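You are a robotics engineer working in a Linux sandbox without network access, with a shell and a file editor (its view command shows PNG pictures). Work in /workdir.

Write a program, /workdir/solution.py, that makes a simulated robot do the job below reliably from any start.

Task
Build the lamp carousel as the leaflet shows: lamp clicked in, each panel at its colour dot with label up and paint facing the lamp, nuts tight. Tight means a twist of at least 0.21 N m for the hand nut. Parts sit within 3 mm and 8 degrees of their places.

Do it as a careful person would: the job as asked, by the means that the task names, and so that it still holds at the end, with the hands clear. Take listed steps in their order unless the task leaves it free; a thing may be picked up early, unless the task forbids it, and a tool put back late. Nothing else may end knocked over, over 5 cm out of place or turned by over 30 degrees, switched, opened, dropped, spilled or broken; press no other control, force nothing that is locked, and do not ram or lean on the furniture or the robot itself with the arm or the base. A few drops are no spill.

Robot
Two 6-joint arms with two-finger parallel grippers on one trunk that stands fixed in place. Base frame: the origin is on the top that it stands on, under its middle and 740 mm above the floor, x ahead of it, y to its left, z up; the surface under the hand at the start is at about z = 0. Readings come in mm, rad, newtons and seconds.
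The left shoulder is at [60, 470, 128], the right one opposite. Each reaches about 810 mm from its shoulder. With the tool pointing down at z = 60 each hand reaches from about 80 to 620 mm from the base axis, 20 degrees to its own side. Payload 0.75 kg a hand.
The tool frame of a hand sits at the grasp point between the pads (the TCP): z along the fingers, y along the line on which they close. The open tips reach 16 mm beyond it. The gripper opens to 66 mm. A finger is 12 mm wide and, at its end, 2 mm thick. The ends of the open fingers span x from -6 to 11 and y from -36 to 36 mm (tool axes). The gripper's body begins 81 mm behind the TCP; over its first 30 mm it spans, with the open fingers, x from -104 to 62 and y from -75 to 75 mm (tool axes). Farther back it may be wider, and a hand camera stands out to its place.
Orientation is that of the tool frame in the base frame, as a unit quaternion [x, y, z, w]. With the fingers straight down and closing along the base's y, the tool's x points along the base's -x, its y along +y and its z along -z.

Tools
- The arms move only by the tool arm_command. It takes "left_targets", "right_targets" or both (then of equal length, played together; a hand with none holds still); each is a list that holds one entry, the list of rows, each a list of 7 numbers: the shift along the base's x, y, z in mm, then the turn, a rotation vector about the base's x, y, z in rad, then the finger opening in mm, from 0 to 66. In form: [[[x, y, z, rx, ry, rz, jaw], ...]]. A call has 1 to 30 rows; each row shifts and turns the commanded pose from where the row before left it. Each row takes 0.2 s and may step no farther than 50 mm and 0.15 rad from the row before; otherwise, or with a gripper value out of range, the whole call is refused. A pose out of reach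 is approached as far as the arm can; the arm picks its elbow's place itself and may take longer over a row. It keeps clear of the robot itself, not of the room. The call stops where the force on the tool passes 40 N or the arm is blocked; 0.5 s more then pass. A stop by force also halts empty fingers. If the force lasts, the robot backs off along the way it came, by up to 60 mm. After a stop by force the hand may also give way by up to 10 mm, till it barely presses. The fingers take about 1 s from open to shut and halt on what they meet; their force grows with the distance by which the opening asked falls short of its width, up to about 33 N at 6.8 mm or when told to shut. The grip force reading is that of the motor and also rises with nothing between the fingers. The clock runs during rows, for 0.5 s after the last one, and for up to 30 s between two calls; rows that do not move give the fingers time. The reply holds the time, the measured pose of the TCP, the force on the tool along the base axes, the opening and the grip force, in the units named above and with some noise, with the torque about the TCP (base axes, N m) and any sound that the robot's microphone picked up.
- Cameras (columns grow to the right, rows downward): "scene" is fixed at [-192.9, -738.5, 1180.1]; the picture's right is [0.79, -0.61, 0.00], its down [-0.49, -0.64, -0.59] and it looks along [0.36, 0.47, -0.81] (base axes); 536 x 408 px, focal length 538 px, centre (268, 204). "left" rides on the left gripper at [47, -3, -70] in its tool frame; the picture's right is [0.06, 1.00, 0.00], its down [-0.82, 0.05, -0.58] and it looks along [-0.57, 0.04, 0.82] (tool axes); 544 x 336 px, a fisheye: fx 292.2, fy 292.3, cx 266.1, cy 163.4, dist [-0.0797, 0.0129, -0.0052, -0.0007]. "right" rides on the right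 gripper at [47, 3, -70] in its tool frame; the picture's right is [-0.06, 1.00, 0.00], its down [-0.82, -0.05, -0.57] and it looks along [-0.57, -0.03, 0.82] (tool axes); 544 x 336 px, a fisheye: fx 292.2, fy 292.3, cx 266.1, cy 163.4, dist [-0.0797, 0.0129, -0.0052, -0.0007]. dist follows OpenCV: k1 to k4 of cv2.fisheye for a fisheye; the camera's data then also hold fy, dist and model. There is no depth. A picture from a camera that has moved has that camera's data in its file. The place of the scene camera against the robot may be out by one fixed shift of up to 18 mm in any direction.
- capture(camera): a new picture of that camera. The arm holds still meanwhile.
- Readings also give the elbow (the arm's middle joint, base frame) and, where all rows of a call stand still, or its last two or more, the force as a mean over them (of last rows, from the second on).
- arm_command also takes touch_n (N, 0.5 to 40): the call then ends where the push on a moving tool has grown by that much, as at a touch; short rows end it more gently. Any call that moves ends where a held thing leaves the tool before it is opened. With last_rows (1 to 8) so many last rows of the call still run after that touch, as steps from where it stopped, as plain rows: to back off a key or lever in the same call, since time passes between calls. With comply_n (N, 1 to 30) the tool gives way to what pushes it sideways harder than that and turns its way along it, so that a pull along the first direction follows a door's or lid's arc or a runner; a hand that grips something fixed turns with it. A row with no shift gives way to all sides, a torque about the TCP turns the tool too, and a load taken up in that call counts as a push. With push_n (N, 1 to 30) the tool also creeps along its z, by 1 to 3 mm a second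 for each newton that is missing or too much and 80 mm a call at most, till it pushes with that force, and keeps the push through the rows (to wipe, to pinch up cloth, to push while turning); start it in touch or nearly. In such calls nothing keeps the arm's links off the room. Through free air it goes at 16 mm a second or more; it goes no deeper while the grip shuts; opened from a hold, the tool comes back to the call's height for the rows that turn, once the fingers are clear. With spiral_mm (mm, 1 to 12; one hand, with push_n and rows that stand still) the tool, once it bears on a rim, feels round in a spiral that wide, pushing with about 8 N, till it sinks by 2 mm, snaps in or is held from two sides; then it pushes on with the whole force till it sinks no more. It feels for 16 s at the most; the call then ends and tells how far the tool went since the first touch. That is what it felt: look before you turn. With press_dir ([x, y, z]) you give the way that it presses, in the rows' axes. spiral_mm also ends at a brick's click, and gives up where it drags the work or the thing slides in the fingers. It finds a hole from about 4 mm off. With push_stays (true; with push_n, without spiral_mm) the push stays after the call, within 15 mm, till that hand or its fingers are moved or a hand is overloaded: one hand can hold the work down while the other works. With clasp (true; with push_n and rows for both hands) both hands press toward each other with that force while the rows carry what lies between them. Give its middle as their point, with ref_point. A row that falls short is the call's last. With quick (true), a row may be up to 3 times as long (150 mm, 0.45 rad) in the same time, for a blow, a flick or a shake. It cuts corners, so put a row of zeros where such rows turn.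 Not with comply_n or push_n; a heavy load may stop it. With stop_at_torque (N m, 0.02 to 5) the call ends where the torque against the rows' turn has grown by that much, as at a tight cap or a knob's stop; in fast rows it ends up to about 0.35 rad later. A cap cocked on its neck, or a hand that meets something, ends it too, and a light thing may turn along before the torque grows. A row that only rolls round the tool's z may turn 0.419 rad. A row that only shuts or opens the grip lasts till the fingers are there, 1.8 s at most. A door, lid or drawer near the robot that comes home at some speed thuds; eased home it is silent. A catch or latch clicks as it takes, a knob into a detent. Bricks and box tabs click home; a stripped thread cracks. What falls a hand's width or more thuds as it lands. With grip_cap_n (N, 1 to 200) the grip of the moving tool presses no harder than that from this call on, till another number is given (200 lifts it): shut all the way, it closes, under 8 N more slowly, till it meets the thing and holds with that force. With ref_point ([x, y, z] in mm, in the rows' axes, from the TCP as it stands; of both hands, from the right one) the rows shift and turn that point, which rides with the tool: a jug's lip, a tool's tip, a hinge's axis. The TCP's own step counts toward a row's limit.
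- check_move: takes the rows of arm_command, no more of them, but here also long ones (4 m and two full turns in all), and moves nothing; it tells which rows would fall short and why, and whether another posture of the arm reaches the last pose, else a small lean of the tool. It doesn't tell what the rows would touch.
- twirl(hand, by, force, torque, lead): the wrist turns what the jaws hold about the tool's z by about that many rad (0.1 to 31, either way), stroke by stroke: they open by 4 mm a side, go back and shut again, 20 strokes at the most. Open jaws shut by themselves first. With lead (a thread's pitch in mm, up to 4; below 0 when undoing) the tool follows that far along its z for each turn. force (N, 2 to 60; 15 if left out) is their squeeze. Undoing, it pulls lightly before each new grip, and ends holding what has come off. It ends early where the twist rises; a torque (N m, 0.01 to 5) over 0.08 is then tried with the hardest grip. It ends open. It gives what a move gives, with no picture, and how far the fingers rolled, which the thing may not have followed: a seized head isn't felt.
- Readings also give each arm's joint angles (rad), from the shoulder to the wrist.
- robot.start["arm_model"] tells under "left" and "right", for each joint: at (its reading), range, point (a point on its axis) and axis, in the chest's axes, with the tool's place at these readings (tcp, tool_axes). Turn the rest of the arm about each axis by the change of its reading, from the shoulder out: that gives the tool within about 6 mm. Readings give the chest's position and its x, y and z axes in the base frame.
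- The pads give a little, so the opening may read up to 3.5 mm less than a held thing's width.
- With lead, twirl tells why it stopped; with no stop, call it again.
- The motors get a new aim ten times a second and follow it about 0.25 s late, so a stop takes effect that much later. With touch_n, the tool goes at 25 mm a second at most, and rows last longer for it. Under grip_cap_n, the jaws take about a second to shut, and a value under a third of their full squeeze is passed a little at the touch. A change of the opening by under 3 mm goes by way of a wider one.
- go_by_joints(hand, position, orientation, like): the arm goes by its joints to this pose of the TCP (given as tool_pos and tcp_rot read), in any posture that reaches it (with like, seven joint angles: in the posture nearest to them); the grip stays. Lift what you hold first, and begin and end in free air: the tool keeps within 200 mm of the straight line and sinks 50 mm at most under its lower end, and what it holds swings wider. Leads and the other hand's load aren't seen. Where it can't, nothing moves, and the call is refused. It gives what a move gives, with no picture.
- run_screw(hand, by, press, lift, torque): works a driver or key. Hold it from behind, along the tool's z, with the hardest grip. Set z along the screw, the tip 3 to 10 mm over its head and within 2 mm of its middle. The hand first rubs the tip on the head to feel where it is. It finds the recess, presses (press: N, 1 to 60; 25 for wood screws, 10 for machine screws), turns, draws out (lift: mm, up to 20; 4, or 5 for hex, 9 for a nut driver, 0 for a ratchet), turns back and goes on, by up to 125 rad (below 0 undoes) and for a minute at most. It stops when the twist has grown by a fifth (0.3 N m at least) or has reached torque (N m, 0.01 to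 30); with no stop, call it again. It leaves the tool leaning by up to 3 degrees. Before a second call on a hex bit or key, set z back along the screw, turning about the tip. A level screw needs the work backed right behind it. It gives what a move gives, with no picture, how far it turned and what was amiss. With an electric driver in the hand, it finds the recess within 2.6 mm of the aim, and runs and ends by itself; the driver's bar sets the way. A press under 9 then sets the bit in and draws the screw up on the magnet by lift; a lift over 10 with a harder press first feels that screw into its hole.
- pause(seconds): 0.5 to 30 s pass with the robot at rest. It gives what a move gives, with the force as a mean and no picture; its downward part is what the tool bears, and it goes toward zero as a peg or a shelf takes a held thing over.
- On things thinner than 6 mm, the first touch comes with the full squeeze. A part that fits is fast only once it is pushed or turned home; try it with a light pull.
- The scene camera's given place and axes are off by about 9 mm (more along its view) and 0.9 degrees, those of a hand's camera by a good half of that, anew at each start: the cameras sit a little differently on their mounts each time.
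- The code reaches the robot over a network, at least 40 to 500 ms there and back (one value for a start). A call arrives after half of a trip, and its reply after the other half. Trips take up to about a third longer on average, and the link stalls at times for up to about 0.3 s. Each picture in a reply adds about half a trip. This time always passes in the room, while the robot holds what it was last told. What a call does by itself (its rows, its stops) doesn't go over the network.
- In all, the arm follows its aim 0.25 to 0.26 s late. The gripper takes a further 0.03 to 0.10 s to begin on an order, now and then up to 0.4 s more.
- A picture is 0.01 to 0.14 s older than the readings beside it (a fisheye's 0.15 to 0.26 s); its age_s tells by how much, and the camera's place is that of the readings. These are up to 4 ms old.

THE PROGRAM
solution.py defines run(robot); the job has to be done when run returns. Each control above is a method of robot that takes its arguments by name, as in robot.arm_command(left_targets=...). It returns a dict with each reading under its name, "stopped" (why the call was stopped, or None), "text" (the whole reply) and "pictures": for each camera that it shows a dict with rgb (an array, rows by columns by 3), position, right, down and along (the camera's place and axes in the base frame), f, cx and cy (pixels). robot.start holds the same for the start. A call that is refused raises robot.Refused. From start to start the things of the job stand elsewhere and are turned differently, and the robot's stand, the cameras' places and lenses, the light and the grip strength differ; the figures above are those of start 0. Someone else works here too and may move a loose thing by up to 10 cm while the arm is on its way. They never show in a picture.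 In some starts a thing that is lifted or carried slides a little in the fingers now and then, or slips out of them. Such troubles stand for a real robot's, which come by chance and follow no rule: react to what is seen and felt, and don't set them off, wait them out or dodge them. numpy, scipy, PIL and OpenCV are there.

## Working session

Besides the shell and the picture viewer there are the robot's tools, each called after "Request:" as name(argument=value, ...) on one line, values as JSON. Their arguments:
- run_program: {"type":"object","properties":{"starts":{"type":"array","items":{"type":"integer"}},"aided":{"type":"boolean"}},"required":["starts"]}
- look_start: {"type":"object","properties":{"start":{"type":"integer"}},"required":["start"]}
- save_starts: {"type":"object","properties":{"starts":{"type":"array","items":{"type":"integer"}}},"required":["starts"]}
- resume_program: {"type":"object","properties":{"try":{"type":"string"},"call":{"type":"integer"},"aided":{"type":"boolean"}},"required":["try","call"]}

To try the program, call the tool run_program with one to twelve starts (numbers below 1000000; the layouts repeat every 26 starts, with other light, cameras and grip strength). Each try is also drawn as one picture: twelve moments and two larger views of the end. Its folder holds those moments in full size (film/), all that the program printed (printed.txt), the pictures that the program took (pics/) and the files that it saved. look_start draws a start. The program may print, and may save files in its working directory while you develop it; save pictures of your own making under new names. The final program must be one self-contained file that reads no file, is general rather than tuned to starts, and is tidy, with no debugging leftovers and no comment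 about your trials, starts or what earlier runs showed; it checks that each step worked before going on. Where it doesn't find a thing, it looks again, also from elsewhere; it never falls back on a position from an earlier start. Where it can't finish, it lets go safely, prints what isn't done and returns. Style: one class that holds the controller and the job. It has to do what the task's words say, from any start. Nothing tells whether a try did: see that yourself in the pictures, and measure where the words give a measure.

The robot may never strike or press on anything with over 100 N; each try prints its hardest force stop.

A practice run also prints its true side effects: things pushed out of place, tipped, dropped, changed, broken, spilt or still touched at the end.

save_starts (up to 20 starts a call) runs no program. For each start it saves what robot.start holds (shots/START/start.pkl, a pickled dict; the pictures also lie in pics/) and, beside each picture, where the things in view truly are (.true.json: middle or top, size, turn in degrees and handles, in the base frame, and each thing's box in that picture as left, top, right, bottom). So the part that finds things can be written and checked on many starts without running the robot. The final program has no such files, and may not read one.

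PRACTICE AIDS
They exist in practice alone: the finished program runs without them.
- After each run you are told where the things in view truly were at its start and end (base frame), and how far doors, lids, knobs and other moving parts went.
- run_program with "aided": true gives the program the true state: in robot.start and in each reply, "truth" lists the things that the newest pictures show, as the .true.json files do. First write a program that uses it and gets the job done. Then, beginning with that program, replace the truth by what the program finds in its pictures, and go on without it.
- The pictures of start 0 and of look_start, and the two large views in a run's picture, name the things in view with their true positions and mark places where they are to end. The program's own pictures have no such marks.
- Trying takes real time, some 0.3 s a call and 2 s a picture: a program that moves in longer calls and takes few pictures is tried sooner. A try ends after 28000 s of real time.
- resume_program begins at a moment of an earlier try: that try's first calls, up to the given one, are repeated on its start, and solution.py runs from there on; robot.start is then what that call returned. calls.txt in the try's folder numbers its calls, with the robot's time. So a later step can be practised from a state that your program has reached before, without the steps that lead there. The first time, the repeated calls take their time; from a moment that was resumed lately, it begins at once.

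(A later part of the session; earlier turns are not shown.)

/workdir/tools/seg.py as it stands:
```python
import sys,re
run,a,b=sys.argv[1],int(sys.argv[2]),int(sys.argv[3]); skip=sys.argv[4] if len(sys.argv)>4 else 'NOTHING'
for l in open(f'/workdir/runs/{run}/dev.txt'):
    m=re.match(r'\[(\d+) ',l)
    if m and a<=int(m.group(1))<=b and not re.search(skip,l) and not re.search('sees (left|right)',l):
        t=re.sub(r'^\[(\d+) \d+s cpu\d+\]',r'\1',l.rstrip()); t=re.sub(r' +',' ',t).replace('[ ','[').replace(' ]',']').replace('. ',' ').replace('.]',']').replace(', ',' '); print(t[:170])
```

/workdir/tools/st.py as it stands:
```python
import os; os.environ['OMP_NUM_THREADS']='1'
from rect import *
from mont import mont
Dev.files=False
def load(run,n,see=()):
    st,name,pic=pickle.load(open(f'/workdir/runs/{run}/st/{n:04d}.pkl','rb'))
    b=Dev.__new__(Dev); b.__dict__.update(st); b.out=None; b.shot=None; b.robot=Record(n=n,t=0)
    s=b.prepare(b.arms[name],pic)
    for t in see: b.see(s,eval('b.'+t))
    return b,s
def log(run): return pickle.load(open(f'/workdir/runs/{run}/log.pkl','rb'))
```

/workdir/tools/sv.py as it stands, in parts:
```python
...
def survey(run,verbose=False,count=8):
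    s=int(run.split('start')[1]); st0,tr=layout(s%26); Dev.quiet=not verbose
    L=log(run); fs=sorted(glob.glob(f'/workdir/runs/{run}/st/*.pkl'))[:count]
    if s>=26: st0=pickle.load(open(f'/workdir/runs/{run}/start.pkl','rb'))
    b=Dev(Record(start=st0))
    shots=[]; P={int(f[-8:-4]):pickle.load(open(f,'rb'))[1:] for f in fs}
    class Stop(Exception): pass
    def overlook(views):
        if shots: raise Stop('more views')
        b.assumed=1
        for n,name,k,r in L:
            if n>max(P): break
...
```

```bash
cd /workdir; python3 tools/seg.py 021_start59 460 503 "no view|confirm|sees (panel|ring|base|wide|narrow|lid|nut)"; echo; python3 tools/seg.py 021_start64 20 50 "no view|sees (panel|ring|base|wide|narrow|lid|nut)" | head -60
```

```text
460 l sees spacer n60 sh0.98 sur2.8 [0.4 -0 -0.6] [0.6 0.7 -0] sg [0.7 0.7 0.7] [0.6 1.2 0.9]
460 left [True] [0.33 -0.02 -0.52 0.62 0.7 -0]
460 TRUE spacer [([369.0 -230.0 67.0] -90.0 0) ([292.0 18.0 77.0] -7.0 0) ([368.0 -334.0 67.0] -90.0 0)] est [292.8 14 15.5]
460 === spacer right merit 0.686 lean 16 final
461 travel l [250 370 290] q [-0.49 -0.45 1.79 0.04 1.84 0.04] miss [0.8 -0.3 -1.3] [0.2 -0.3 0.1]
462 jaw r 26.0 -> 26.2 0.1
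463 travel r [358 -240 171] q [0.68 -0.09 1.89 -0.03 1.04 0.15] miss [-2.2 -1.8 2.3] [-0.4 -0.1 0]
464 r sees lamp rack n44 sh0.95 sur3.0 [-1.4 -0.9 -0.4] [-0.1 0.1 -0] sg [1 1 0.7] [0.2 0.2 0.2]
464 r sees spacer n68 sh0.98 sur2.7 [-0.1 -0.8 -0.5] [0 -0.1 -0] sg [0.6 0.7 0.7] [0.6 0.6 0.1]
465 slide r [1.1 2.1 -21.4] miss [0.6 0.7 -1.2]
466 slide r [3 1.4 -13.3] miss [0.8 -1.1 -1.3]
467 slide r [0.9 2 -5.4] miss [0.2 0.1 0.5]
468 jaw r 0.0 -> 12.4 25.8
469 slide r [0 0 42] miss [0.9 -0.4 0.4]
470 r sees spacer n50 sh0.81 sur3.1 [-1.1 0.4 0] [0.5 0.4 -0] sg [1.6 1.4 0.9] [0.7 0.7 1.7]
471 EVENT (471 None 'stopped in row 1 (right hand): the held thing left the tool; the commanded pose is now the measured one')
471 MISHAP the right arm stopped: stopped in row 1 (right hand): the held thing left the tool; the commanded pose is now the measured one
472 jaw r 12.0 -> 12.0 0.1
473 slide r [-8.2 -4.5 33.7] miss [-1.1 2.2 2.6]
474 travel l [230 430 330] q [-0.42 -0.49 1.69 0.23 2.05 1.25] miss [0.9 0.9 -1.5] [-0 0.2 -0.3]
476 travel l [120 300 330] q [-1.14 -0.47 1.68 -0.03 2.04 -0.78] miss [-2.9 -1.6 0.6] [0.3 0.1 0.6]
478 travel l [300 180 330] q [-0.88 0.16 1.02 0.04 2.01 0.37] miss [-2.4 1.3 0.8] [0.2 0.2 -0]
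480 travel l [330 260 330] q [-0.76 -0.03 1.27 0.22 1.89 1.94] miss [-0.3 1.4 -0.1] [-0 0.2 0.2]
482 travel l [250 370 290] q [-0.48 -0.44 1.79 0.04 1.84 0.05] miss [-0 0.2 -0.5] [0.4 0 0.1]
484 travel r [230 -430 330] q [0.43 -0.51 1.71 -0.17 1.99 -1.24] miss [0.8 0.1 0] [0 0.1 0.3]
486 travel r [120 -300 330] q [1.18 -0.48 1.68 0.08 1.98 0.82] miss [-0.8 0.1 0] [0.1 -0.1 0.1]
488 travel r [300 -180 330] q [0.89 0.13 1.06 0.01 1.94 -0.36] miss [1.3 -0 0.8] [-0 0.1 0.1]
490 travel r [330 -260 330] q [0.77 -0.04 1.28 -0.16 1.83 -1.93] miss [-0.1 1.2 -1.4] [0.1 -0 0.2]
492 travel r [250 -370 290] q [0.5 -0.45 1.8 0.01 1.78 -0.04] miss [0.3 -1 -1.4] [0.1 -0.1 -0.1]
492 l sees lamp rack n15 sh0.93 sur1.2 [-2.5 -0.9 0.8] [-0.1 0.1 -0.1] sg [2.5 1.4 2.3] [0.2 0.2 0.2]
492 l sees lamp rack n24 sh0.96 sur0.1 [-0.6 -0.1 0.1] [-0 0 -0] sg [2.1 1.3 1.7] [0.2 0.2 0.2]
492 r sees lamp rack n21 sh1.00 sur0.6 [-0.2 -1 -0.5] [-0.1 0 -0] sg [1.4 1.4 1] [0.2 0.2 0.2]
492 r sees lamp rack n31 sh1.00 sur0.8 [-1 -0 -0.7] [-0 0.1 0.1] sg [1.3 1.5 1.1] [0.2 0.2 0.2]
492 r sees lamp rack n47 sh1.00 sur0.6 [-0.8 -0 -0.2] [-0 0.1 0.1] sg [1.3 1.3 0.8] [0.2 0.2 0.2]
492 r sees lamp rack n90 sh1.00 sur2.2 [-1.6 0.5 0] [0 0.2 0.1] sg [1.3 1.3 0.8] [0.2 0.2 0.2]
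492 r sees spacer n80 sh0.58 sur2.4 [-1.8 -0.1 -1.3] [-0.2 0.3 0] sg [1.5 1.6 1.4] [0.3 0.5 1.7]
492 r sees spacer n80 sh0.74 sur16.1 [-3.7 2.5 -1.3] [0.7 0.2 -0] sg [1.5 1.3 1.1] [0.3 0.4 1.7]
492 r sees spacer n80 sh0.83 sur21.8 [2.4 -1.2 -0.4] [-0.1 -1.7 0.2] sg [1.3 1.2 1.1] [0.2 0.4 1.7]
492 === spacer right merit 0.686 lean 16 final
493 jaw r 26.0 -> 25.9 0.0
494 travel r [355 -242 214] q [0.69 -0.12 1.78 -0.03 1.21 0.15] miss [-0.8 -0.8 -0.8] [-0.1 0.1 -0]
495 r sees spacer n69 sh0.59 sur1.6 [0.9 -0.3 0.5] [-0.1 -0 0] sg [1.1 1 1.1] [0.2 0.3 1.7]
495 r sees spacer n69 sh0.58 sur0.5 [1.7 0.1 -0.3] [-0.1 -0 0] sg [1.1 1 1.1] [0.2 0.3 1.7]
496 slide r [5 3.6 -22.9] miss [0.7 -1.8 0.6]
497 slide r [2.7 3.8 -15.1] miss [-0.6 1.1 -0.8]
498 slide r [2.2 -0.1 -5.9] miss [1.1 1.3 -0.2]
499 slide r [-1.1 -1.3 0.2] miss [0.7 0.2 0.9]
500 slide r [-0.7 -0.2 -0.9] miss [0 -0.2 -0.6]
501 jaw r 0.0 -> 0.1 20.3
501 MISHAP the fingers missed the spacer
502 jaw r 12.1 -> 12.1 0.1
503 slide r [-8 -4.7 33.7] miss [0.7 0.5 0.5]

20 travel r [330 -260 330] q [0.76 -0.05 1.29 -0.17 1.84 -1.91] miss [0.2 0.8 -1.4] [0.2 0 0.2]
22 travel r [250 -370 290] q [0.48 -0.46 1.8 -0 1.79 -0.02] miss [0 -1.3 -0.6] [0.1 -0.3 0]
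22 spot base 0.65 [274 -34 0] 56
22 dots [0 0.1 0.4 0 0 2.7]
22 spot base 0.51 [293 1 0] 8
22 dots [0.3 0 0 0 0.2 0]
22 spot base 0.71 [289 1 0] 0
22 dots [3.6 0 0.1 0.2 0.1 0]
22 spot base 0.7 [286 4 0] 4
22 dots [2.8 0 0 0.5 0 0]
22 spot base 0.7 [303 -28 0] 56
22 dots [0 0 0 0.8 0.3 3.3]
22 spot base 0.6 [281 -2 0] 56
22 dots [0 0 0.1 0.2 0 1.5]
22 spot base 0.71 [283 5 0] 0
22 dots [4.7 0 0 0.4 0.2 0]
22 spot base 0.59 [283 1 0] 52
22 dots [0 0 0 0 0 0.2]
22 spot leaflet 0.88 [494 -66 0] 0
22 spot ring 0.85 [502 278 14] 0
22 confirm ring YYYYYYYY
22 holes 16.5 [6.91 4.6 0.31 0.07]
22 confirm ring YYYYYYYY
22 spot ring stand 0.58 [498 281 0] 33
22 spot panel rack 0.76 [230 250 0] 174
22 confirm panel rack YYYYY.Y.
22 spot lamp rack 0.75 [346 -286 0] 9
22 l sees lamp rack n113 sh0.66 sur0.7 [-0.4 -2.3 1] [-0.1 0 -0.9] sg [4.9 4.4 1.8] [0.2 0.2 2.3]
22 r sees lamp rack n93 sh0.46 sur0.9 [-1.8 2.1 -0.1] [0.1 0.1 -0.1] sg [2.5 3.5 1.3] [0.2 0.2 0.3]
22 r sees lamp rack n91 sh0.69 sur3.1 [-1.2 5.9 -0.4] [0.1 0.1 0.1] sg [2.5 3.6 1.5] [0.2 0.2 0.3]
22 r sees lamp rack n33 sh0.58 sur0.7 [-0.7 1.6 -0.1] [0.1 0 -0] sg [1.9 2.1 1.2] [0.2 0.2 0.2]
22 r sees lamp rack n84 sh0.74 sur0.6 [-0.9 -0.1 0.1] [-0 0.1 -0.1] sg [1.6 1.8 1.1] [0.2 0.2 0.2]
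22 confirm lamp rack ..Y.nYYY
22 ends [np.float64(0.4639084352966924) np.float64(0.3137473497669907)]
22 l sees lamp rack n109 sh0.68 sur0.5 [-0.8 -1.6 -0.9] [-0.1 0 0] sg [3.3 2.7 1.8] [0.2 0.2 1.2]
22 r sees lamp rack n81 sh0.55 sur1.6 [1 -3.1 0.3] [-0.1 -0 0] sg [2.2 2.7 1.3] [0.2 0.2 0.3]
22 r sees lamp rack n80 sh0.69 sur0.5 [0.1 1.5 -0.1] [0.1 -0 0] sg [1.9 2.3 1.4] [0.2 0.2 0.2]
22 r sees lamp rack n30 sh0.57 sur0.3 [0.1 -1 -0.1] [-0 -0 0] sg [1.7 1.8 1.2] [0.2 0.2 0.2]
22 r sees lamp rack n81 sh0.78 sur0.2 [0.3 0.2 0.1] [0 -0 -0.1] sg [1.5 1.7 1.1] [0.2 0.2 0.2]
22 confirm lamp rack ..Y.YYYY
22 spot wide tube 0.73 [434 -342 0] 0
22 confirm wide tube ..Y.YY..
22 spot narrow tube 0.82 [198 -382 0] 0
22 confirm narrow tube ....YY.Y
22 spot lid 0.88 [446 -54 0] 0
22 confirm lid YYYYYYYY
22 spot nut 0.97 [262 -170 0] 0
22 confirm nut ..Y.YYYY
22 spot nut 0.95 [202 -198 0] 0
22 confirm nut ....YY.Y
22 spot nut 0.94 [86 -190 0] 0
22 confirm nut YY.YYY.Y
22 paints [[0.19 0.16 0.18 0.14 0.02 0.21] [0.99 1.13 0.69 0.51 0.72 0.89]] [2 5 4 1 3 0] [3 1 0 21 1 4]
22 === lamp right merit 0.98 lean 8 final
23 jaw r 34.0 -> 34.1 0.1
24 travel r [351 -360 162] q [0.38 -0.21 2.04 -0.04 1.17 -0] miss [-1.4 -1.8 2.5] [0.1 0.3 0.2]
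25 r sees lamp rack n72 sh0.64 sur1.2 [-0.7 -1.2 0.6] [-0.1 0 0] sg [1.5 1.5 1.2] [0.2 0.2 0.2]
25 r sees lamp rack n72 sh0.64 sur0.7 [-0.8 -4.2 0.2] [-0 0 0] sg [1.5 1.5 1.2] [0.2 0.2 0.2]
25 r sees lamp n102 sh0.11 sur0.7 [0.1 -0.4 -0.1] [-0.7 -0 0] sg [0.6 1.4 1.1] [0.9 0.9 0.1]
26 slide r [1 4.1 -19.5] miss [-0.2 -0.3 -0.2]
```

```bash
cd /workdir; python3 - <<'E'
import sys; sys.path.insert(0,'tools')
import cv2,glob
from mont import mont
fs=['runs/021_start64/ov/0025.jpg','runs/021_start64/ov/0021.jpg']
print(sorted(glob.glob('runs/021_start64/ov/*'))[:14], sorted(glob.glob('runs/021_start65/ov/*')))
E
python3 tools/seg.py 021_start64 26 60 "no view|sees|travel"; grep -E "paints|confirm|spot|Error" runs/021_start65/dev.txt | cut -c1-200; cat tools/mont.py; ls runs/021_start64
```

```text
['runs/021_start64/ov/0000.jpg', 'runs/021_start64/ov/0006.jpg', 'runs/021_start64/ov/0008.jpg', 'runs/021_start64/ov/0010.jpg', 'runs/021_start64/ov/0012.jpg', 'runs/021_start64/ov/0015.jpg', 'runs/021_start64/ov/0017.jpg', 'runs/021_start64/ov/0019.jpg', 'runs/021_start64/ov/0021.jpg', 'runs/021_start64/ov/0025.jpg', 'runs/021_start64/ov/0033.jpg', 'runs/021_start64/ov/0035.jpg', 'runs/021_start64/ov/0037.jpg', 'runs/021_start64/ov/0039.jpg'] ['runs/021_start65/ov/0000.jpg', 'runs/021_start65/ov/0006.jpg', 'runs/021_start65/ov/0008.jpg', 'runs/021_start65/ov/0010.jpg', 'runs/021_start65/ov/0012.jpg', 'runs/021_start65/ov/0015.jpg', 'runs/021_start65/ov/0017.jpg', 'runs/021_start65/ov/0019.jpg', 'runs/021_start65/ov/0021.jpg', 'runs/021_start65/ov/0025.jpg', 'runs/021_start65/ov/0028.jpg', 'runs/021_start65/ov/0031.jpg', 'runs/021_start65/ov/0035.jpg', 'runs/021_start65/ov/0039.jpg', 'runs/021_start65/ov/0043.jpg']
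26 slide r [1 4.1 -19.5] miss [-0.2 -0.3 -0.2]
27 slide r [2.2 1.2 -14.7] miss [-0.5 0 1]
28 slide r [1.4 0.4 -7.9] miss [0.1 0.2 0.1]
29 jaw r 0.0 -> 0.1 25.8
29 MISHAP the fingers missed the lamp
30 jaw r 12.1 -> 12.2 0.0
31 slide r [-4.5 -1.7 34.7] miss [0 -0.2 1]
49 confirm base YYYYYYYY
49 confirm ring YYYY..YY
49 confirm panel rack YYYYY...
49 confirm lamp rack Y.Y.nYYY
49 confirm wide tube ..Y.Y...
49 confirm narrow tube ..Y.YY.Y
49 confirm lid YYYY..YY
49 confirm nut Y.Y.Y.Y.
49 confirm nut Y.Y.YY.Y
49 confirm nut YY.Y.Y..
49 confirm lamp ..n.n..n
[22 54s cpu3] spot base 0.72 [266.  54.   0.] 4
[22 54s cpu3] spot base 0.65 [279.  39.   0.] 0
[22 54s cpu3] spot base 0.74 [282.  35.   0.] 0
[22 54s cpu3] spot base 0.72 [285.  44.   0.] 0
[22 54s cpu3] spot base 0.69 [273.  28.   0.] 56
[22 54s cpu4] spot base 0.62 [284.  24.   0.] 4
[22 54s cpu4] spot base 0.69 [294.  36.   0.] 0
[22 54s cpu4] spot base 0.64 [290.  40.   0.] 8
[22 54s cpu7] spot leaflet 0.67 [502. -54.   0.] 0
[22 54s cpu7] spot ring 0.88 [430. 330.  14.] 0
[22 54s cpu8] confirm ring YYYYY.YY
[22 54s cpu9] confirm ring YYYYY.YY
[22 54s cpu9] spot ring stand 0.66 [427. 335.   0.] 42
[22 54s cpu10] spot panel rack 0.74 [ 470. -194.    0.] 168
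[22 54s cpu10] confirm panel rack Y.Y.YYYY
[22 54s cpu12] spot lamp rack 0.59 [ 414. -298.    0.] 171
[22 54s cpu12] confirm lamp rack ..n.nYYn
[22 54s cpu13] confirm lamp rack ..n.nYYn
[22 54s cpu14] spot wide tube 0.8 [450. -22.   0.] 0
[22 54s cpu15] confirm wide tube YYYYYYYY
[22 54s cpu16] spot narrow tube 0.85 [ 278. -318.    0.] 0
[22 54s cpu16] confirm narrow tube ..Y.YY.Y
[22 54s cpu17] spot lid 0.9 [ 326. -390.    0.] 0
[22 54s cpu17] confirm lid ..Y.Y..Y
[22 54s cpu18] spot nut 0.97 [ 270. -214.    0.] 0
[22 54s cpu18] confirm nut Y.Y.YY.Y
[22 54s cpu19] spot nut 0.96 [  94. -138.    0.] 0
[22 54s cpu19] confirm nut YY.YYYYY
[22 54s cpu20] spot nut 0.96 [ 90. -86.   0.] 0
[22 54s cpu21] confirm nut YYYYYYYY
[22 54s cpu21] paints [[0.0, 0.0, 0.0, 0.0, 0.0, 0.0], [0.22, 0.68, 0.34, 0.66, 0.65, 0.23]] [3 5 2 4 1 0] [  5. 124.  37.  67.  12.  70.]
[25 78s cpu21] confirm panel rack .
[25 78s cpu21] paints [[0.22, 0.24, 0.0, 0.22, 0.58, 0.22], [0.22, 0.68, 0.34, 0.66, 0.65, 0.23]] [3 5 2 4 1 0] [  5. 124.  37.  67.  12.  70.]
[28 87s cpu22] confirm panel rack Y
[28 87s cpu22] paints [[0.22, 0.24, 0.0, 0.22, 0.58, 0.22], [0.23, 1.07, 0.34, 0.66, 0.7, 0.23]] [3 5 2 4 1 0] [ 1.  4. 37. 67. 13. 68.]
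[31 95s cpu22] confirm panel rack .
[31 95s cpu22] paints [[0.22, 0.24, 0.15, 0.22, 0.58, 0.22], [0.23, 1.07, 0.34, 0.66, 0.7, 0.23]] [3 5 2 4 1 0] [ 1.  4. 37. 67. 13. 68.]
[35 106s cpu23] confirm panel rack Y
[35 106s cpu23] paints [[0.22, 0.24, 0.15, 0.22, 0.58, 0.22], [0.23, 1.07, 0.34, 0.66, 0.7, 0.23]] [3 5 2 4 1 0] [ 1.  4. 37. 67. 13. 68.]
[39 118s cpu23] confirm panel rack .
[39 118s cpu23] paints [[0.22, 0.24, 0.15, 0.22, 0.58, 0.22], [0.23, 1.07, 0.34, 0.66, 0.7, 0.23]] [3 5 2 4 1 0] [ 1.  4. 37. 67. 13. 68.]
[43 127s cpu24] confirm panel rack .
    raise RuntimeError("couldn't tell the panels apart")
RuntimeError: couldn't tell the panels apart
import sys,cv2,numpy as np
def mont(files,out,cols=3,scale=1.0,rot=False,labels=None):
    ims=[cv2.imread(f) if isinstance(f,str) else f for f in files]
    if rot: ims=[cv2.rotate(i,cv2.ROTATE_180) for i in ims]
    ims=[cv2.resize(i,None,fx=scale,fy=scale,interpolation=cv2.INTER_CUBIC if scale>1 else cv2.INTER_AREA) for i in ims]
    h=max(i.shape[0] for i in ims); w=max(i.shape[1] for i in ims)
    rows=(len(ims)+cols-1)//cols
    M=np.zeros((rows*h,cols*w,3),np.uint8)
    for k,i in enumerate(ims):
        r,c=divmod(k,cols); M[r*h:r*h+i.shape[0],c*w:c*w+i.shape[1]]=i
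        lab=labels[k] if labels else (files[k][-28:] if isinstance(files[k],str) else str(k))
        cv2.putText(M,lab,(c*w+4,r*h+14),cv2.FONT_HERSHEY_SIMPLEX,0.45,(0,0,0),3)
        cv2.putText(M,lab,(c*w+4,r*h+14),cv2.FONT_HERSHEY_SIMPLEX,0.45,(0,255,255),1)
    cv2.imwrite(out,M)
if __name__=='__main__':
    out=sys.argv[1]; cols=int(sys.argv[2]); scale=float(sys.argv[3]); rot=sys.argv[4]=='1'
    mont(sys.argv[5:],out,cols,scale,rot)
calls.txt
dev.txt
film
film.png
fr.pkl
log.pkl
ov
pics
printed.txt
solution.py
st
start.pkl
```

View /workdir/runs/021_start64/ov/0025.jpg

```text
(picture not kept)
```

```bash
cd /workdir; cat > tools/tr.py <<'E'
# tr.py run name-regex [a b]: prints when the true pose of a thing changes
import sys,re,pickle,numpy as np
run=sys.argv[1].replace('_','_start') if 'start' not in sys.argv[1] else sys.argv[1]
a,b=(int(sys.argv[3]),int(sys.argv[4])) if len(sys.argv)>3 else (0,9999)
L=pickle.load(open(f'/workdir/runs/{run}/log.pkl','rb')); S=pickle.load(open(f'/workdir/runs/{run}/start.pkl','rb'))
seen={}
for n,name,k,r in [(0,'capture',{},S)]+L:
    if name!='capture' or 'truth' not in r or n>b: continue
    tr=r['truth']; tr=tr['things'] if isinstance(tr,dict) else tr
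    for t in tr:
        if re.search(sys.argv[2],t['name']):
            v=np.r_[t['centre'],t['yaw']/3,t['tilt']/3]; old=seen.setdefault(t['name'],[])
            if not any(abs(v-o).max()<2.1 for o in old):
                old.append(v)
                if n>=a: print(n,t['name'],t['centre'],t['yaw'],t['tilt'])
E
python3 tools/tr.py 021_64 'lamp|spacer|rack'; python3 tools/tr.py 021_65 'lamp|spacer|panel|rack'; python3 tools/mont.py tmp/m.png 3 0.5 0 runs/021_start65/ov/00{15,17,19,21,25,28}.jpg
```

```text
0 spacer tube [335.0, -210.0, 67.0] -82.0 0
0 spacer tube [342.0, -261.0, 67.0] -82.0 0
0 spacer tube [349.0, -313.0, 67.0] -82.0 0
0 xenon lamp [328.0, -158.0, 69.0] -82.0 0
0 red exposure panel [199.0, 315.0, 68.0] -65.0 2
0 yellow exposure panel [104.0, 339.0, 68.0] -65.0 2
0 blue exposure panel [157.0, 227.0, 68.0] -65.0 2
0 orange exposure panel [225.0, 259.0, 68.0] -65.0 2
0 green exposure panel [134.0, 285.0, 68.0] -65.0 2
0 purple exposure panel [172.0, 371.0, 68.0] -65.0 2
0 spacer tube [434.0, -170.0, 67.0] -104.0 0
0 spacer tube [421.0, -220.0, 67.0] -104.0 0
0 spacer tube [408.0, -271.0, 67.0] -104.0 0
0 xenon lamp [447.0, -120.0, 69.0] -104.0 0
```

View /workdir/tmp/m.png

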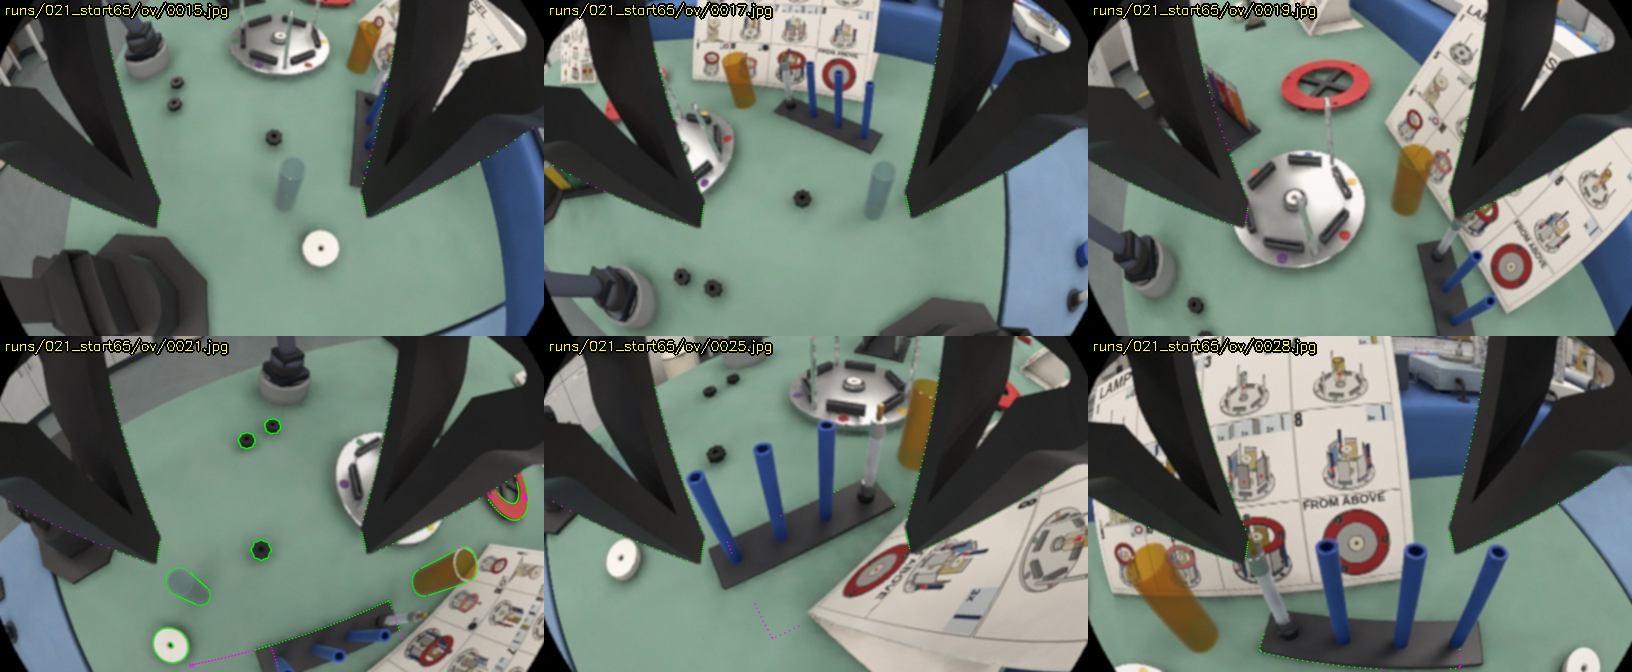

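```bash
cd /workdir; python3 tools/seg.py 021_start54 552 590 "no view|sees|slide|jaw|lower"; python3 - <<'E'
import sys; sys.path.insert(0,'tools')
from st import *
L=log('021_start54')
for n,name,k,r in L:
    if n in (587,588): print(n,name,np.round(k.get('left_targets',[[0]]),2)[0][:14], r['text'][:1500])
E
python3 tools/tr.py 021_54 'holder|rack|ring|base|nut' 520 800
```

```text
552 left [True] [0.03 -0.05 -0.02 0.01 0.1 -0.08]
552 TRUE ring [([249.0 -23.0 141.0] 151.0 0)] est [247.7 -26.5 138]
552 === nut right merit 0.163 lean 0 relay
554 travel l [250 370 290] q [-0.49 -0.46 1.81 0.02 1.79 0.05] miss [1 1.1 0] [-0.4 -0.6 -0]
556 travel r [292 -356 66] q [0.46 -0.17 2.32 0.01 0.98 0.09] miss [0.2 -1.5 -1.4] [0 -0.3 -0.2]
568 travel r [94 -105 35] q [1.47 0.21 1.97 0.02 0.95 -1.7] miss [0.9 1.7 1.2] [-0.1 0.3 -0.3]
575 left [True] [-0.39 0.63 -0 0 0 0.04]
575 TRUE nut [([163.0 -186.0 8.0] -154.0 0) ([74.0 -309.0 8.0] 121.0 0)] est [95 -105.7 -0]
575 === nut left merit 0.287 lean 4 final
577 travel r [250 -370 290] q [0.49 -0.44 1.8 0.01 1.78 -0.02] miss [-1.1 -0.5 1.8] [-0 0.2 -0.1]
580 travel l [95 -103 66] q [-1.51 0.81 0.84 0.01 1.43 0.1] miss [-0.7 -0.5 -6.5] [-0.1 -0.7 0]
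588 EVENT (588 None 'stopped in row 3 (left hand): the force on the tool passed its limit at 44 N (the readings are from after the stop); the commanded pose is now the me
588 MISHAP the left arm stopped: stopped in row 3 (left hand): the force on the tool passed its limit at 44 N (the readings are from after the stop); the commanded pose i
587 arm_command [[ 5.8  -6.24 10.16  0.    0.    0.   44.  ]
 [-0.23  5.07 -3.8   0.    0.    0.   44.  ]
 [-0.12  2.91 -7.22  0.    0.    0.   44.  ]
 [-0.   -0.    0.    0.    0.    0.   44.  ]] time_s: 980.6
left_tool_pos: [99.2, -109.0, 51.8]
left_tcp_rot: [0.724, 0.682, -0.047, 0.09]
left_contact_force: [-2.9, -1.9, 38.1]
left_torque: [0.75, -2.87, 0.56]
left_width: 43.7
left_gripper_force: 0.1
left_joint angles: [1.518, 0.745, 0.0, 1.03, -0.047, 1.168, -0.099]
left_elbow: [74.7, 222.8, 306.4]
right_tool_pos: [252.0, -366.4, 289.3]
right_tcp_rot: [-0.254, 0.967, 0.005, 0.001]
right_contact_force: [1.3, 0.0, 0.2]
right_torque: [0.01, -0.02, 0.05]
right_width: 36.5
right_gripper_force: 0.1
right_joint angles: [0.485, -0.445, 0.0, 1.799, 0.009, 1.785, -0.026]
right_elbow: [-8.5, -504.2, 426.9]
left joints allow a turn about the tool's z of: [1.745, -3.142]
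chest position: [-0.1, 0.1, 128.1]
chest axes: [[1.0, 0.0, 0.0002], [0.0, 1.0, -0.0001], [-0.0002, 0.0001, 1.0]]
588 arm_command [[ 0.12 -0.97 -0.75  0.    0.    0.   44.  ]
 [ 0.    2.94 -7.54  0.    0.    0.   44.  ]
 [-0.02  3.25 -7.34  0.    0.    0.   44.  ]
 [-0.   -0.    0.    0.    0.    0.   44.  ]] time_s: 981.7
left_tool_pos: [97.2, -110.6, 56.5]
left_tcp_rot: [0.726, 0.679, -0.052, 0.096]
left_contact_force: [-1.6, 1.3, 3.9]
left_torque: [0.23, -0.48, 0.0]
left_width: 43.7
left_gripper_force: 0.0
left_joint angles: [1.522, 0.735, 0.0, 1.035, -0.051, 1.159, -0.101]
left_elbow: [72.1, 226.1, 311.3]
right_tool_pos: [252.1, -366.4, 289.4]
right_tcp_rot: [-0.254, 0.967, 0.005, 0.001]
right_contact_force: [-0.5, 0.1, 0.2]
right_torque: [-0.02, 0.05, -0.04]
right_width: 36.5
right_gripper_force: 0.3
right_joint angles: [0.485, -0.445, 0.0, 1.799, 0.009, 1.784, -0.026]
right_elbow: [-8.5, -504.2, 426.9]
left joints allow a turn about the tool's z of: [2.967, -3.142]
chest position: [-0.1, 0.1, 128.1]
chest axes: [[1.0, 0.0, 0.0], [0.0, 1.0, 0.0], [0.0, 0.0, 1.0]]
stops so far: 1, the hardest at 44 N
stopped in row 3 (left hand): the force on the tool passed its limit at 44 N (the readings are from after the stop); the commanded pose is now the measured one
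532 top ring [414.0, 347.0, 28.0] -102.0 2
534 top ring [248.0, -19.0, 161.0] 150.0 2
542 top ring [249.0, -23.0, 158.0] 151.0 1
548 top ring [249.0, -23.0, 141.0] 151.0 0
627 hand nut [96.0, -103.0, 8.0] -164.0 0
```

View /workdir/runs/021_start54/film.png

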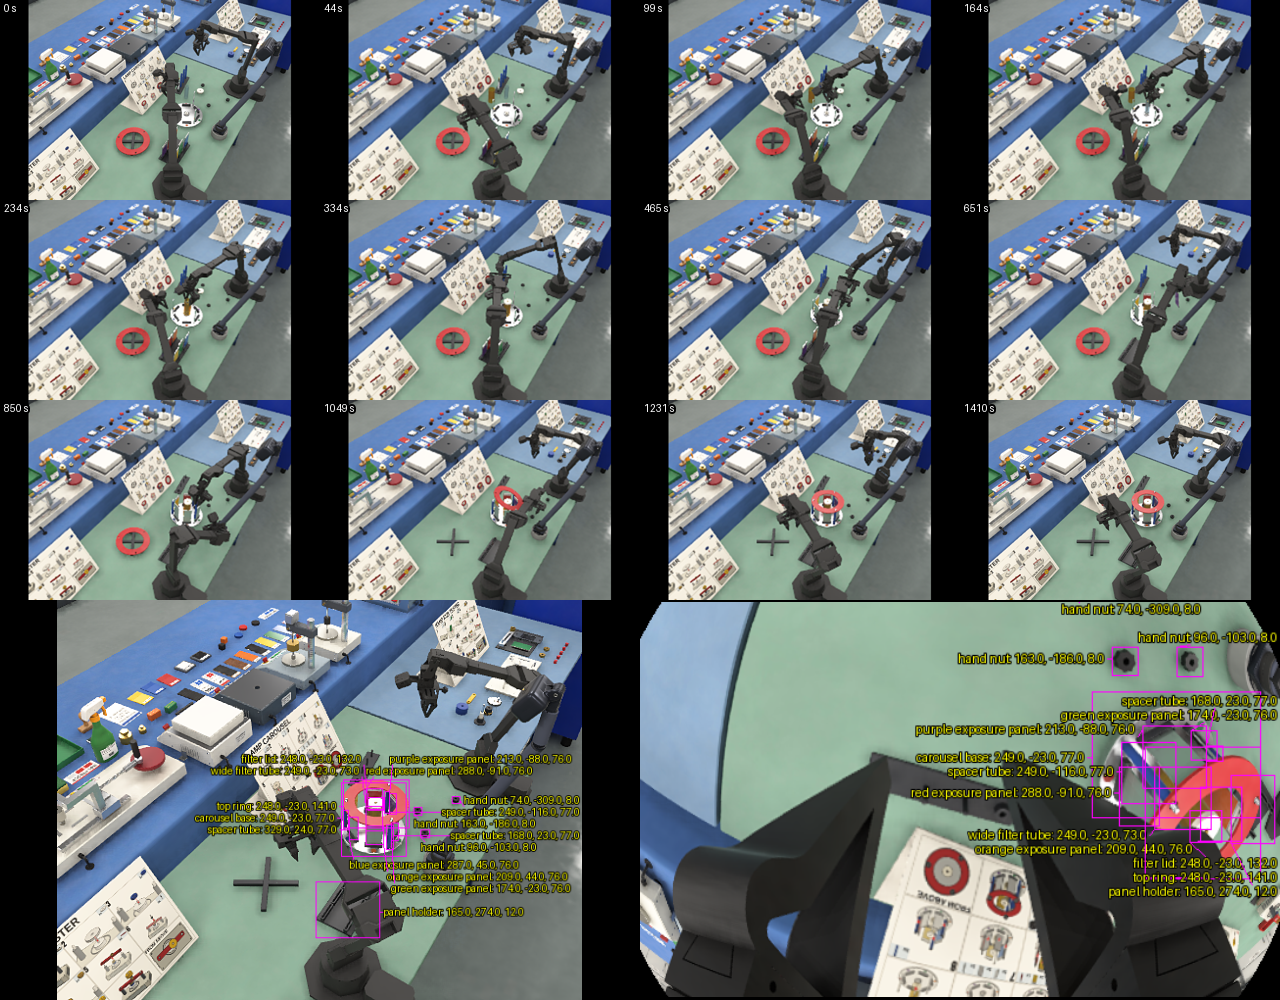

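```bash
cd /workdir; python3 tools/tr.py 021_62 'green|base' 300 900; python3 tools/seg.py 021_start62 373 540 "no view|sees|slide|jaw" | cut -c1-130 | head -70
```

```text
385 green exposure panel [142.0, 258.0, 96.0] -68.0 3
388 green exposure panel [207.0, 0.0, 104.0] 90.0 2
392 green exposure panel [209.0, 1.0, 97.0] 90.0 2
410 green exposure panel [211.0, -1.0, 100.0] 90.0 3
413 green exposure panel [208.0, 4.0, 97.0] 89.0 6
433 green exposure panel [208.0, 2.0, 94.0] 88.0 6
437 green exposure panel [211.0, 6.0, 96.0] 89.0 7
456 green exposure panel [208.0, 11.0, 97.0] 89.0 11
467 green exposure panel [209.0, 16.0, 102.0] 90.0 10
477 green exposure panel [208.0, 14.0, 105.0] 89.0 15
486 green exposure panel [209.0, 18.0, 108.0] 89.0 20
499 green exposure panel [211.0, 16.0, 112.0] 90.0 20
512 green exposure panel [210.0, 20.0, 112.0] 90.0 24
525 green exposure panel [210.0, 24.0, 113.0] 90.0 27
533 green exposure panel [212.0, 27.0, 91.0] 91.0 26
537 green exposure panel [221.0, -17.0, 34.0] 145.0 90
373 left [True] [0.11 -0.16 -0.25 -1.28 -0.39 0.81]
373 TRUE orange panel [([246.0 68.0 76.0] 30.0 0)] est [242.2 64.7 15.8]
373 === green panel left merit 0.441 lean 20 final
374 travel r [250 -370 290] q [0.48 -0.45 1.79 0.04 1.77 0] miss [-0.2 1.6 -2.2] [0.3 -0.1 0]
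376 travel l [143 242 167] q [-1.23 -0.13 1.97 0.02 1.64 -0.06] miss [0.6 -0.5 0.3] [-0 -0.2 0.4]
378 travel l [148 244 167] q [-1.19 -0.13 1.97 0 1.64 -0.02] miss [0.8 -0.3 0.2] [-0.3 -0.1 0]
387 travel l [202 -7 162] q [-1.25 0.28 1.46 -0.08 1.08 -2.81] miss [0.5 0.9 1.4] [0.1 0 0.5]
389 travel r [121 -99 144] q [1.6 -0.19 2.22 -0.64 0.65 1.15] miss [0.4 0.9 1.1] [0.2 -0 0.1]
391 travel l [203 -7 155] q [-1.25 0.28 1.48 -0.06 1.05 -2.82] miss [-0.2 0.1 -0.1] [-0.2 -0.2 0.1]
397 lower 13.0 [-1.02 1.29 15.72 0.48 0.24 0.15] [1.6 -3.2 4.0]
398 lower 8.0 [-1.56 3.41 15.31 1.52 0.67 0.25] [1.9 -0.5 9.3]
399 lower 8.0 [-1.53 3.97 15.11 1.69 0.68 0.17] [0.8 0.1 10.0]
405 lower 13.0 [-0.26 -0.28 15.47 0.38 -0.12 0.23] [2.0 -3.3 2.4]
406 lower 8.0 [-1.15 1.81 14.91 1.49 0.37 0.42] [0.1 -1.1 8.1]
407 lower 8.0 [-1.41 3.79 14.87 1.97 0.55 0.37] [0.5 -0.7 10.7]
409 travel r [213 -136 134] q [1 -0.18 2.18 0.4 0.69 -0.7] miss [-0.5 0.9 0.4] [-0 0 0.1]
411 travel l [203 -8 154] q [-1.25 0.31 1.42 -0.07 1.13 -2.81] miss [-0.9 0.6 -0.6] [-0.1 -0.2 0.4]
415 travel l [202 -6 154] q [-1.24 0.26 1.51 -0.1 1.02 -2.79] miss [-0.9 0.6 -0.3] [0.1 -0.1 0.2]
419 lower 13.0 [0.06 3.21 17.88 1.99 0.55 0.01] [0.3 -2.7 6.2]
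420 lower 8.0 [0.19 8.31 16.05 3.45 0.78 -0.15] [-0.2 -4.1 9.3]
421 lower 8.0 [0.54 5.34 15.57 2.31 0.45 -0.4] [-0.6 -2.9 3.9]
423 travel l [202 -7 151] q [-1.25 0.27 1.5 -0.09 1.03 -2.8] miss [-0.6 1.2 0.4] [0.1 -0.1 0.3]
426 travel l [202 -6 153] q [-1.24 0.25 1.54 -0.11 0.97 -2.78] miss [-0.4 0.3 0.3] [0.2 0 0.3]
429 travel l [203 -6 151] q [-1.25 0.27 1.51 -0.08 1.01 -2.78] miss [-0 1.4 0.2] [0.1 -0 0]
439 lower 13.0 [-0.11 1.36 19 1.23 -0.4 -0.11] [1.2 -1.5 4.3]
440 lower 13.0 [-0.65 2.17 18.65 1.78 -0.17 0.02] [0.1 -1.7 7.9]
442 travel l [202 -6 152] q [-1.25 0.27 1.5 -0.07 1.04 -2.79] miss [-1.4 1.2 -0.5] [-0.1 0 0]
450 lower 13.0 [-0.53 3.44 19.26 1.85 0.44 0.05] [-0.1 -1.1 8.1]
451 lower 13.0 [-0.22 4.83 19.09 2.18 0.32 -0.22] [0.2 -1.2 10.2]
453 travel r [192 -109 141] q [1.08 -0.19 2.22 0.5 0.53 -0.7] miss [-0.6 -0.2 -0.1] [-0.1 0.1 0.2]
455 travel l [202 -5 151] q [-1.25 0.3 1.45 -0.06 1.09 -2.8] miss [-0.2 1.1 -0.5] [-0.1 0 0.1]
458 travel l [202 -5 150] q [-1.25 0.29 1.48 -0.07 1.06 -2.78] miss [-0.9 1.1 -0] [0.2 -0.1 0.2]
462 travel l [202 -6 153] q [-1.26 0.29 1.47 -0.06 1.06 -2.81] miss [-0.6 0.5 1.4] [-0.1 -0.2 -0.3]
471 lower 13.0 [-0.88 -0.22 13.52 4.59 0.74 1.14] [2.6 -3.2 2.0]
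472 lower 8.0 [-1.33 1.75 13.44 5.48 0.98 1.19] [0.8 -0.6 6.5]
473 lower 8.0 [-1.29 4.36 13.46 6.2 1.05 1.29] [1.2 -1.4 9.2]
475 travel l [202 -5 157] q [-1.26 0.32 1.4 -0.04 1.16 -2.81] miss [-1.3 -0.3 0.7] [0 -0.1 -0]
479 lower 13.0 [0.09 -0.88 11.8 0.82 0.49 0.25] [1.4 -3.6 1.6]
480 lower 8.0 [-0.73 1.35 11.3 1.55 0.73 0.3] [0.2 -3.6 7.4]
481 lower 8.0 [-0.7 3.48 10.91 1.95 0.83 0.15] [-0.3 -2.0 7.4]
482 lower 0 [-0.81 7.97 10.59 3.17 0.9 0.26] [0.0 -3.7 12.3]
483 lower 0 [-0.04 5.53 10.36 1.93 0.47 0.1] [0.4 -4.5 6.1]
488 travel l [203 -5 159] q [-1.26 0.28 1.45 -0.05 1.09 -2.81] miss [-0.6 0.4 0.1] [-0.1 -0.1 0.2]
493 lower 13.0 [0.18 -1.15 11.86 0.02 0.05 0.34] [1.5 -3.7 0.8]
494 lower 8.0 [-0.18 -0.64 10.23 0.5 0.23 0.3] [1.2 -2.2 4.5]
495 lower 0 [-0.27 6.98 8.88 2.36 0.67 0.4] [1.0 -1.7 10.6]
496 lower 0 [0.14 4.29 8.85 1.46 0.29 0] [0.6 -2.3 3.7]
498 travel r [166 -80 98] q [1.52 -0.02 2.34 -1.38 0.48 1.9] miss [0.5 -0.5 1.9] [0.2 0.4 0.2]
506 lower 13.0 [-0.82 0.13 13.65 0.85 0.21 0.27] [0.7 -1.9 0.4]
507 lower 8.0 [-0.29 0.42 8.95 1 0.19 0.47] [2.0 -2.4 0.4]
508 lower 0 [-0.45 6.76 7.49 2.45 0.71 0.49] [1.4 -2.8 8.1]
509 lower 0 [-0.43 6.85 7.41 2.53 0.64 0.31] [-0.1 -2.1 8.2]
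519 lower 13.0 [-1.65 -0.09 13.99 0.55 0.21 0.78] [2.3 -2.8 0.5]
520 lower 8.0 [-1.57 -0.36 8.6 0.76 0.29 0.75] [3.3 -2.7 0.9]
521 lower 0 [-1.68 4.79 5.89 2.16 0.55 0.81] [1.2 -3.3 8.3]
522 lower 0 [-1.62 6.39 5.62 2.72 0.67 0.59] [0.9 -3.7 8.6]
530 lower 13.0 [0.25 -1.44 12.02 0.69 -0.21 0.4] [0.6 -3.8 0.5]
531 lower 8.0 [0.83 -0.72 7.4 1 -0.08 0.7] [1.6 -3.4 0.1]
532 lower 0 [-0.67 -0.58 -1.07 1.47 0.1 0.63] [0.8 -1.6 0.9]
534 down? [-0.57 -0.96 -1.62 1.55 0.15 0.57]
538 left [False True] [-0.01 -0.24 0.06 0.42 -0.08 0.29]
538 TRUE green panel [([221.0 -17.0 34.0] 145.0 90)] est [202.5 -2.4 16.1]
538 === purple panel left merit 0.67 lean 20 final
539 travel r [250 -370 290] q [0.48 -0.45 1.8 0.04 1.76 -0] miss [0.7 1.1 -1] [0.3 -0.4 0.1]
```

```bash
cd /workdir; python3 tools/tr.py 021_58 'red|base' 230 1300 | head -40; python3 tools/seg.py 021_start58 241 330 "no view|sees|slide|jaw" | cut -c1-130 | head -50;  python3 tools/tr.py 021_60 'green|base' 340 440; python3 tools/seg.py 021_start60 352 404 "no view|sees|slide|jaw|travel" | cut -c1-130 | head -30
```

```text
251 red exposure panel [165.0, 280.0, 95.0] -81.0 1
254 red exposure panel [301.0, 78.0, 103.0] -62.0 3
257 red exposure panel [301.0, 77.0, 95.0] -62.0 3
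313 red exposure panel [300.0, 78.0, 98.0] -62.0 6
323 red exposure panel [299.0, 77.0, 80.0] -62.0 6
327 red exposure panel [316.0, 98.0, 31.0] -56.0 101
328 red exposure panel [324.0, 105.0, 25.0] -60.0 111
331 red exposure panel [327.0, 108.0, 23.0] -62.0 111
715 red exposure panel [330.0, 109.0, 22.0] -62.0 110
886 red exposure panel [332.0, 112.0, 22.0] -63.0 110
1008 carousel base [237.0, 42.0, 77.0] -2.0 0
1064 red exposure panel [334.0, 115.0, 21.0] -63.0 109
1082 red exposure panel [334.0, 118.0, 21.0] -64.0 109
1209 carousel base [237.0, 45.0, 77.0] 0.0 0
1262 red exposure panel [335.0, 122.0, 21.0] -64.0 108
1279 carousel base [237.0, 49.0, 77.0] 3.0 0
1279 red exposure panel [336.0, 125.0, 21.0] -65.0 108
241 left [True] [0.06 -0.24 0.41 -0.01 -0.22 0.06]
241 TRUE yellow panel [([240.0 117.0 76.0] -2.0 0)] est [234.5 119.3 16.4]
241 === red panel left merit 0.997 lean 0 final
242 travel r [250 -370 290] q [0.5 -0.46 1.81 -0.04 1.77 -0.07] miss [-0.2 -1.4 -1.1] [-0.1 -0.1 -0]
244 travel l [165 268 171] q [-1.08 -0.41 2.17 -0.02 1.36 0.29] miss [-0.4 -0.9 0.3] [0 -0.2 0]
253 travel l [306 68 162] q [-1 0.44 1.19 -0.06 1.54 0.06] miss [1.3 -0.1 2.3] [0.1 0.2 0.2]
263 lower 13.0 [0.09 -1.2 17.17 -0.17 0.17 -0.08] [2.0 -3.0 7.2]
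264 lower 8.0 [0.37 -1.87 16.51 -1.04 0.03 -0.03] [1.0 -0.9 10.9]
265 lower 8.0 [0.3 -3.19 16.36 -1.61 0.09 -0.02] [1.6 -0.2 14.1]
275 lower 13.0 [0.42 -0.76 16.56 -0.04 0.05 0.12] [3.3 -3.5 4.1]
276 lower 8.0 [-0.21 -1.61 16.15 -0.78 0.14 0.17] [2.0 -0.8 8.3]
277 lower 8.0 [0.76 -2.3 15.85 -1.55 0.09 0.02] [0.0 -1.5 12.4]
288 lower 13.0 [-0.12 -0.77 16.37 -0.14 -0.06 -0.07] [2.0 -3.7 4.6]
289 lower 8.0 [0.36 -2.34 16.02 -1.07 -0.08 -0.07] [1.3 -1.2 10.2]
290 lower 8.0 [0.67 -2.54 15.84 -1.84 -0.14 -0.08] [0.0 -0.3 13.0]
298 lower 13.0 [0.41 -1.35 17.02 -0.08 0.07 -0.07] [1.1 -2.9 5.7]
299 lower 8.0 [0.37 -3.04 16.59 -0.92 0.11 -0.16] [1.5 -0.3 12.0]
300 lower 8.0 [0.56 -4.13 16.5 -1.27 0.02 -0.01] [0.4 -0.7 12.9]
307 lower 13.0 [0.44 -1.42 16.75 -0.01 -0.34 0.19] [3.3 -3.5 3.4]
308 lower 8.0 [-0.06 -1.76 16.84 -0.84 -0.31 0.29] [1.4 -1.2 9.2]
309 lower 8.0 [0.57 -3.5 16.56 -1.71 -0.43 0.19] [-0.2 -0.6 13.6]
320 lower 13.0 [-0.46 -1.17 14.68 0.28 -0.33 0.1] [2.7 -4.1 0.3]
321 lower 8.0 [-0.65 -1.09 9.03 0.18 -0.4 0.23] [1.9 -3.0 1.2]
322 lower 0 [-0.52 -1.67 2.74 -0.08 -0.41 0.16] [0.8 -2.6 -0.6]
324 down? [-1.23 -0.43 2.7 0.03 -0.53 0.46]
328 left [None False] [0 -0 0 0 0 0]
328 TRUE red panel [([324.0 105.0 25.0] -60.0 111)] est [300.7 78 16]
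328 === orange panel left merit 0.5 lean 20 final
330 travel l [179 188 167] q [-1.2 0.08 1.73 0.05 1.66 0.17] miss [-0.2 0.9 1.8] [0.1 -0.1 -0.1]
348 green exposure panel [329.0, -64.0, 78.0] -119.0 0
363 green exposure panel [330.0, -66.0, 91.0] -120.0 1
365 green exposure panel [262.0, -106.0, 97.0] -179.0 1
372 green exposure panel [264.0, -105.0, 94.0] -179.0 1
382 green exposure panel [262.0, -103.0, 76.0] -179.0 0
386 green exposure panel [263.0, -106.0, 76.0] -180.0 3
413 green exposure panel [260.0, -109.0, 104.0] 180.0 3
415 green exposure panel [261.0, -106.0, 103.0] -180.0 0
352 left [True] [0.1 0.16 -0.69 -0.28 1.07 -0.21]
352 TRUE green panel [([331.0 -65.0 76.0] -119.0 2)] est [330.8 -64.1 15.3]
352 === green panel right merit 0.966 lean 0 final
379 lower 13.0 [-0.13 -0.31 14.46 0.24 -0.69 -0.2] [1.7 1.4 0.8]
380 lower 8.0 [0.33 -0.54 7.91 0.24 -0.59 -0.23] [1.2 1.8 0.6]
381 lower 0 [-0.42 -0.05 1.11 0.48 -0.26 -0.38] [0.7 2.4 6.7]
383 down? [-0.04 -0.9 1.49 0.37 -0.41 -0.31]
386 left [True] [-0 0.38 4.5 2.44 0.04 1.47]
386 TRUE green panel [([263.0 -106.0 76.0] -180.0 3)] est [263.8 -103.6 20.5]
386 MISHAP the green panel hasn't stayed in place
404 confirm base YYY.YYYY
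404 confirm ring YYYY..YY
404 confirm panel rack YY.Y....
404 confirm lamp rack ....YYYY
404 confirm nut .....Y..
404 confirm nut .....Y.Y
404 confirm nut .Y...Y..
404 confirm green panel ....Y.Y.
404 === green panel right merit 0.936 lean 0 final
```

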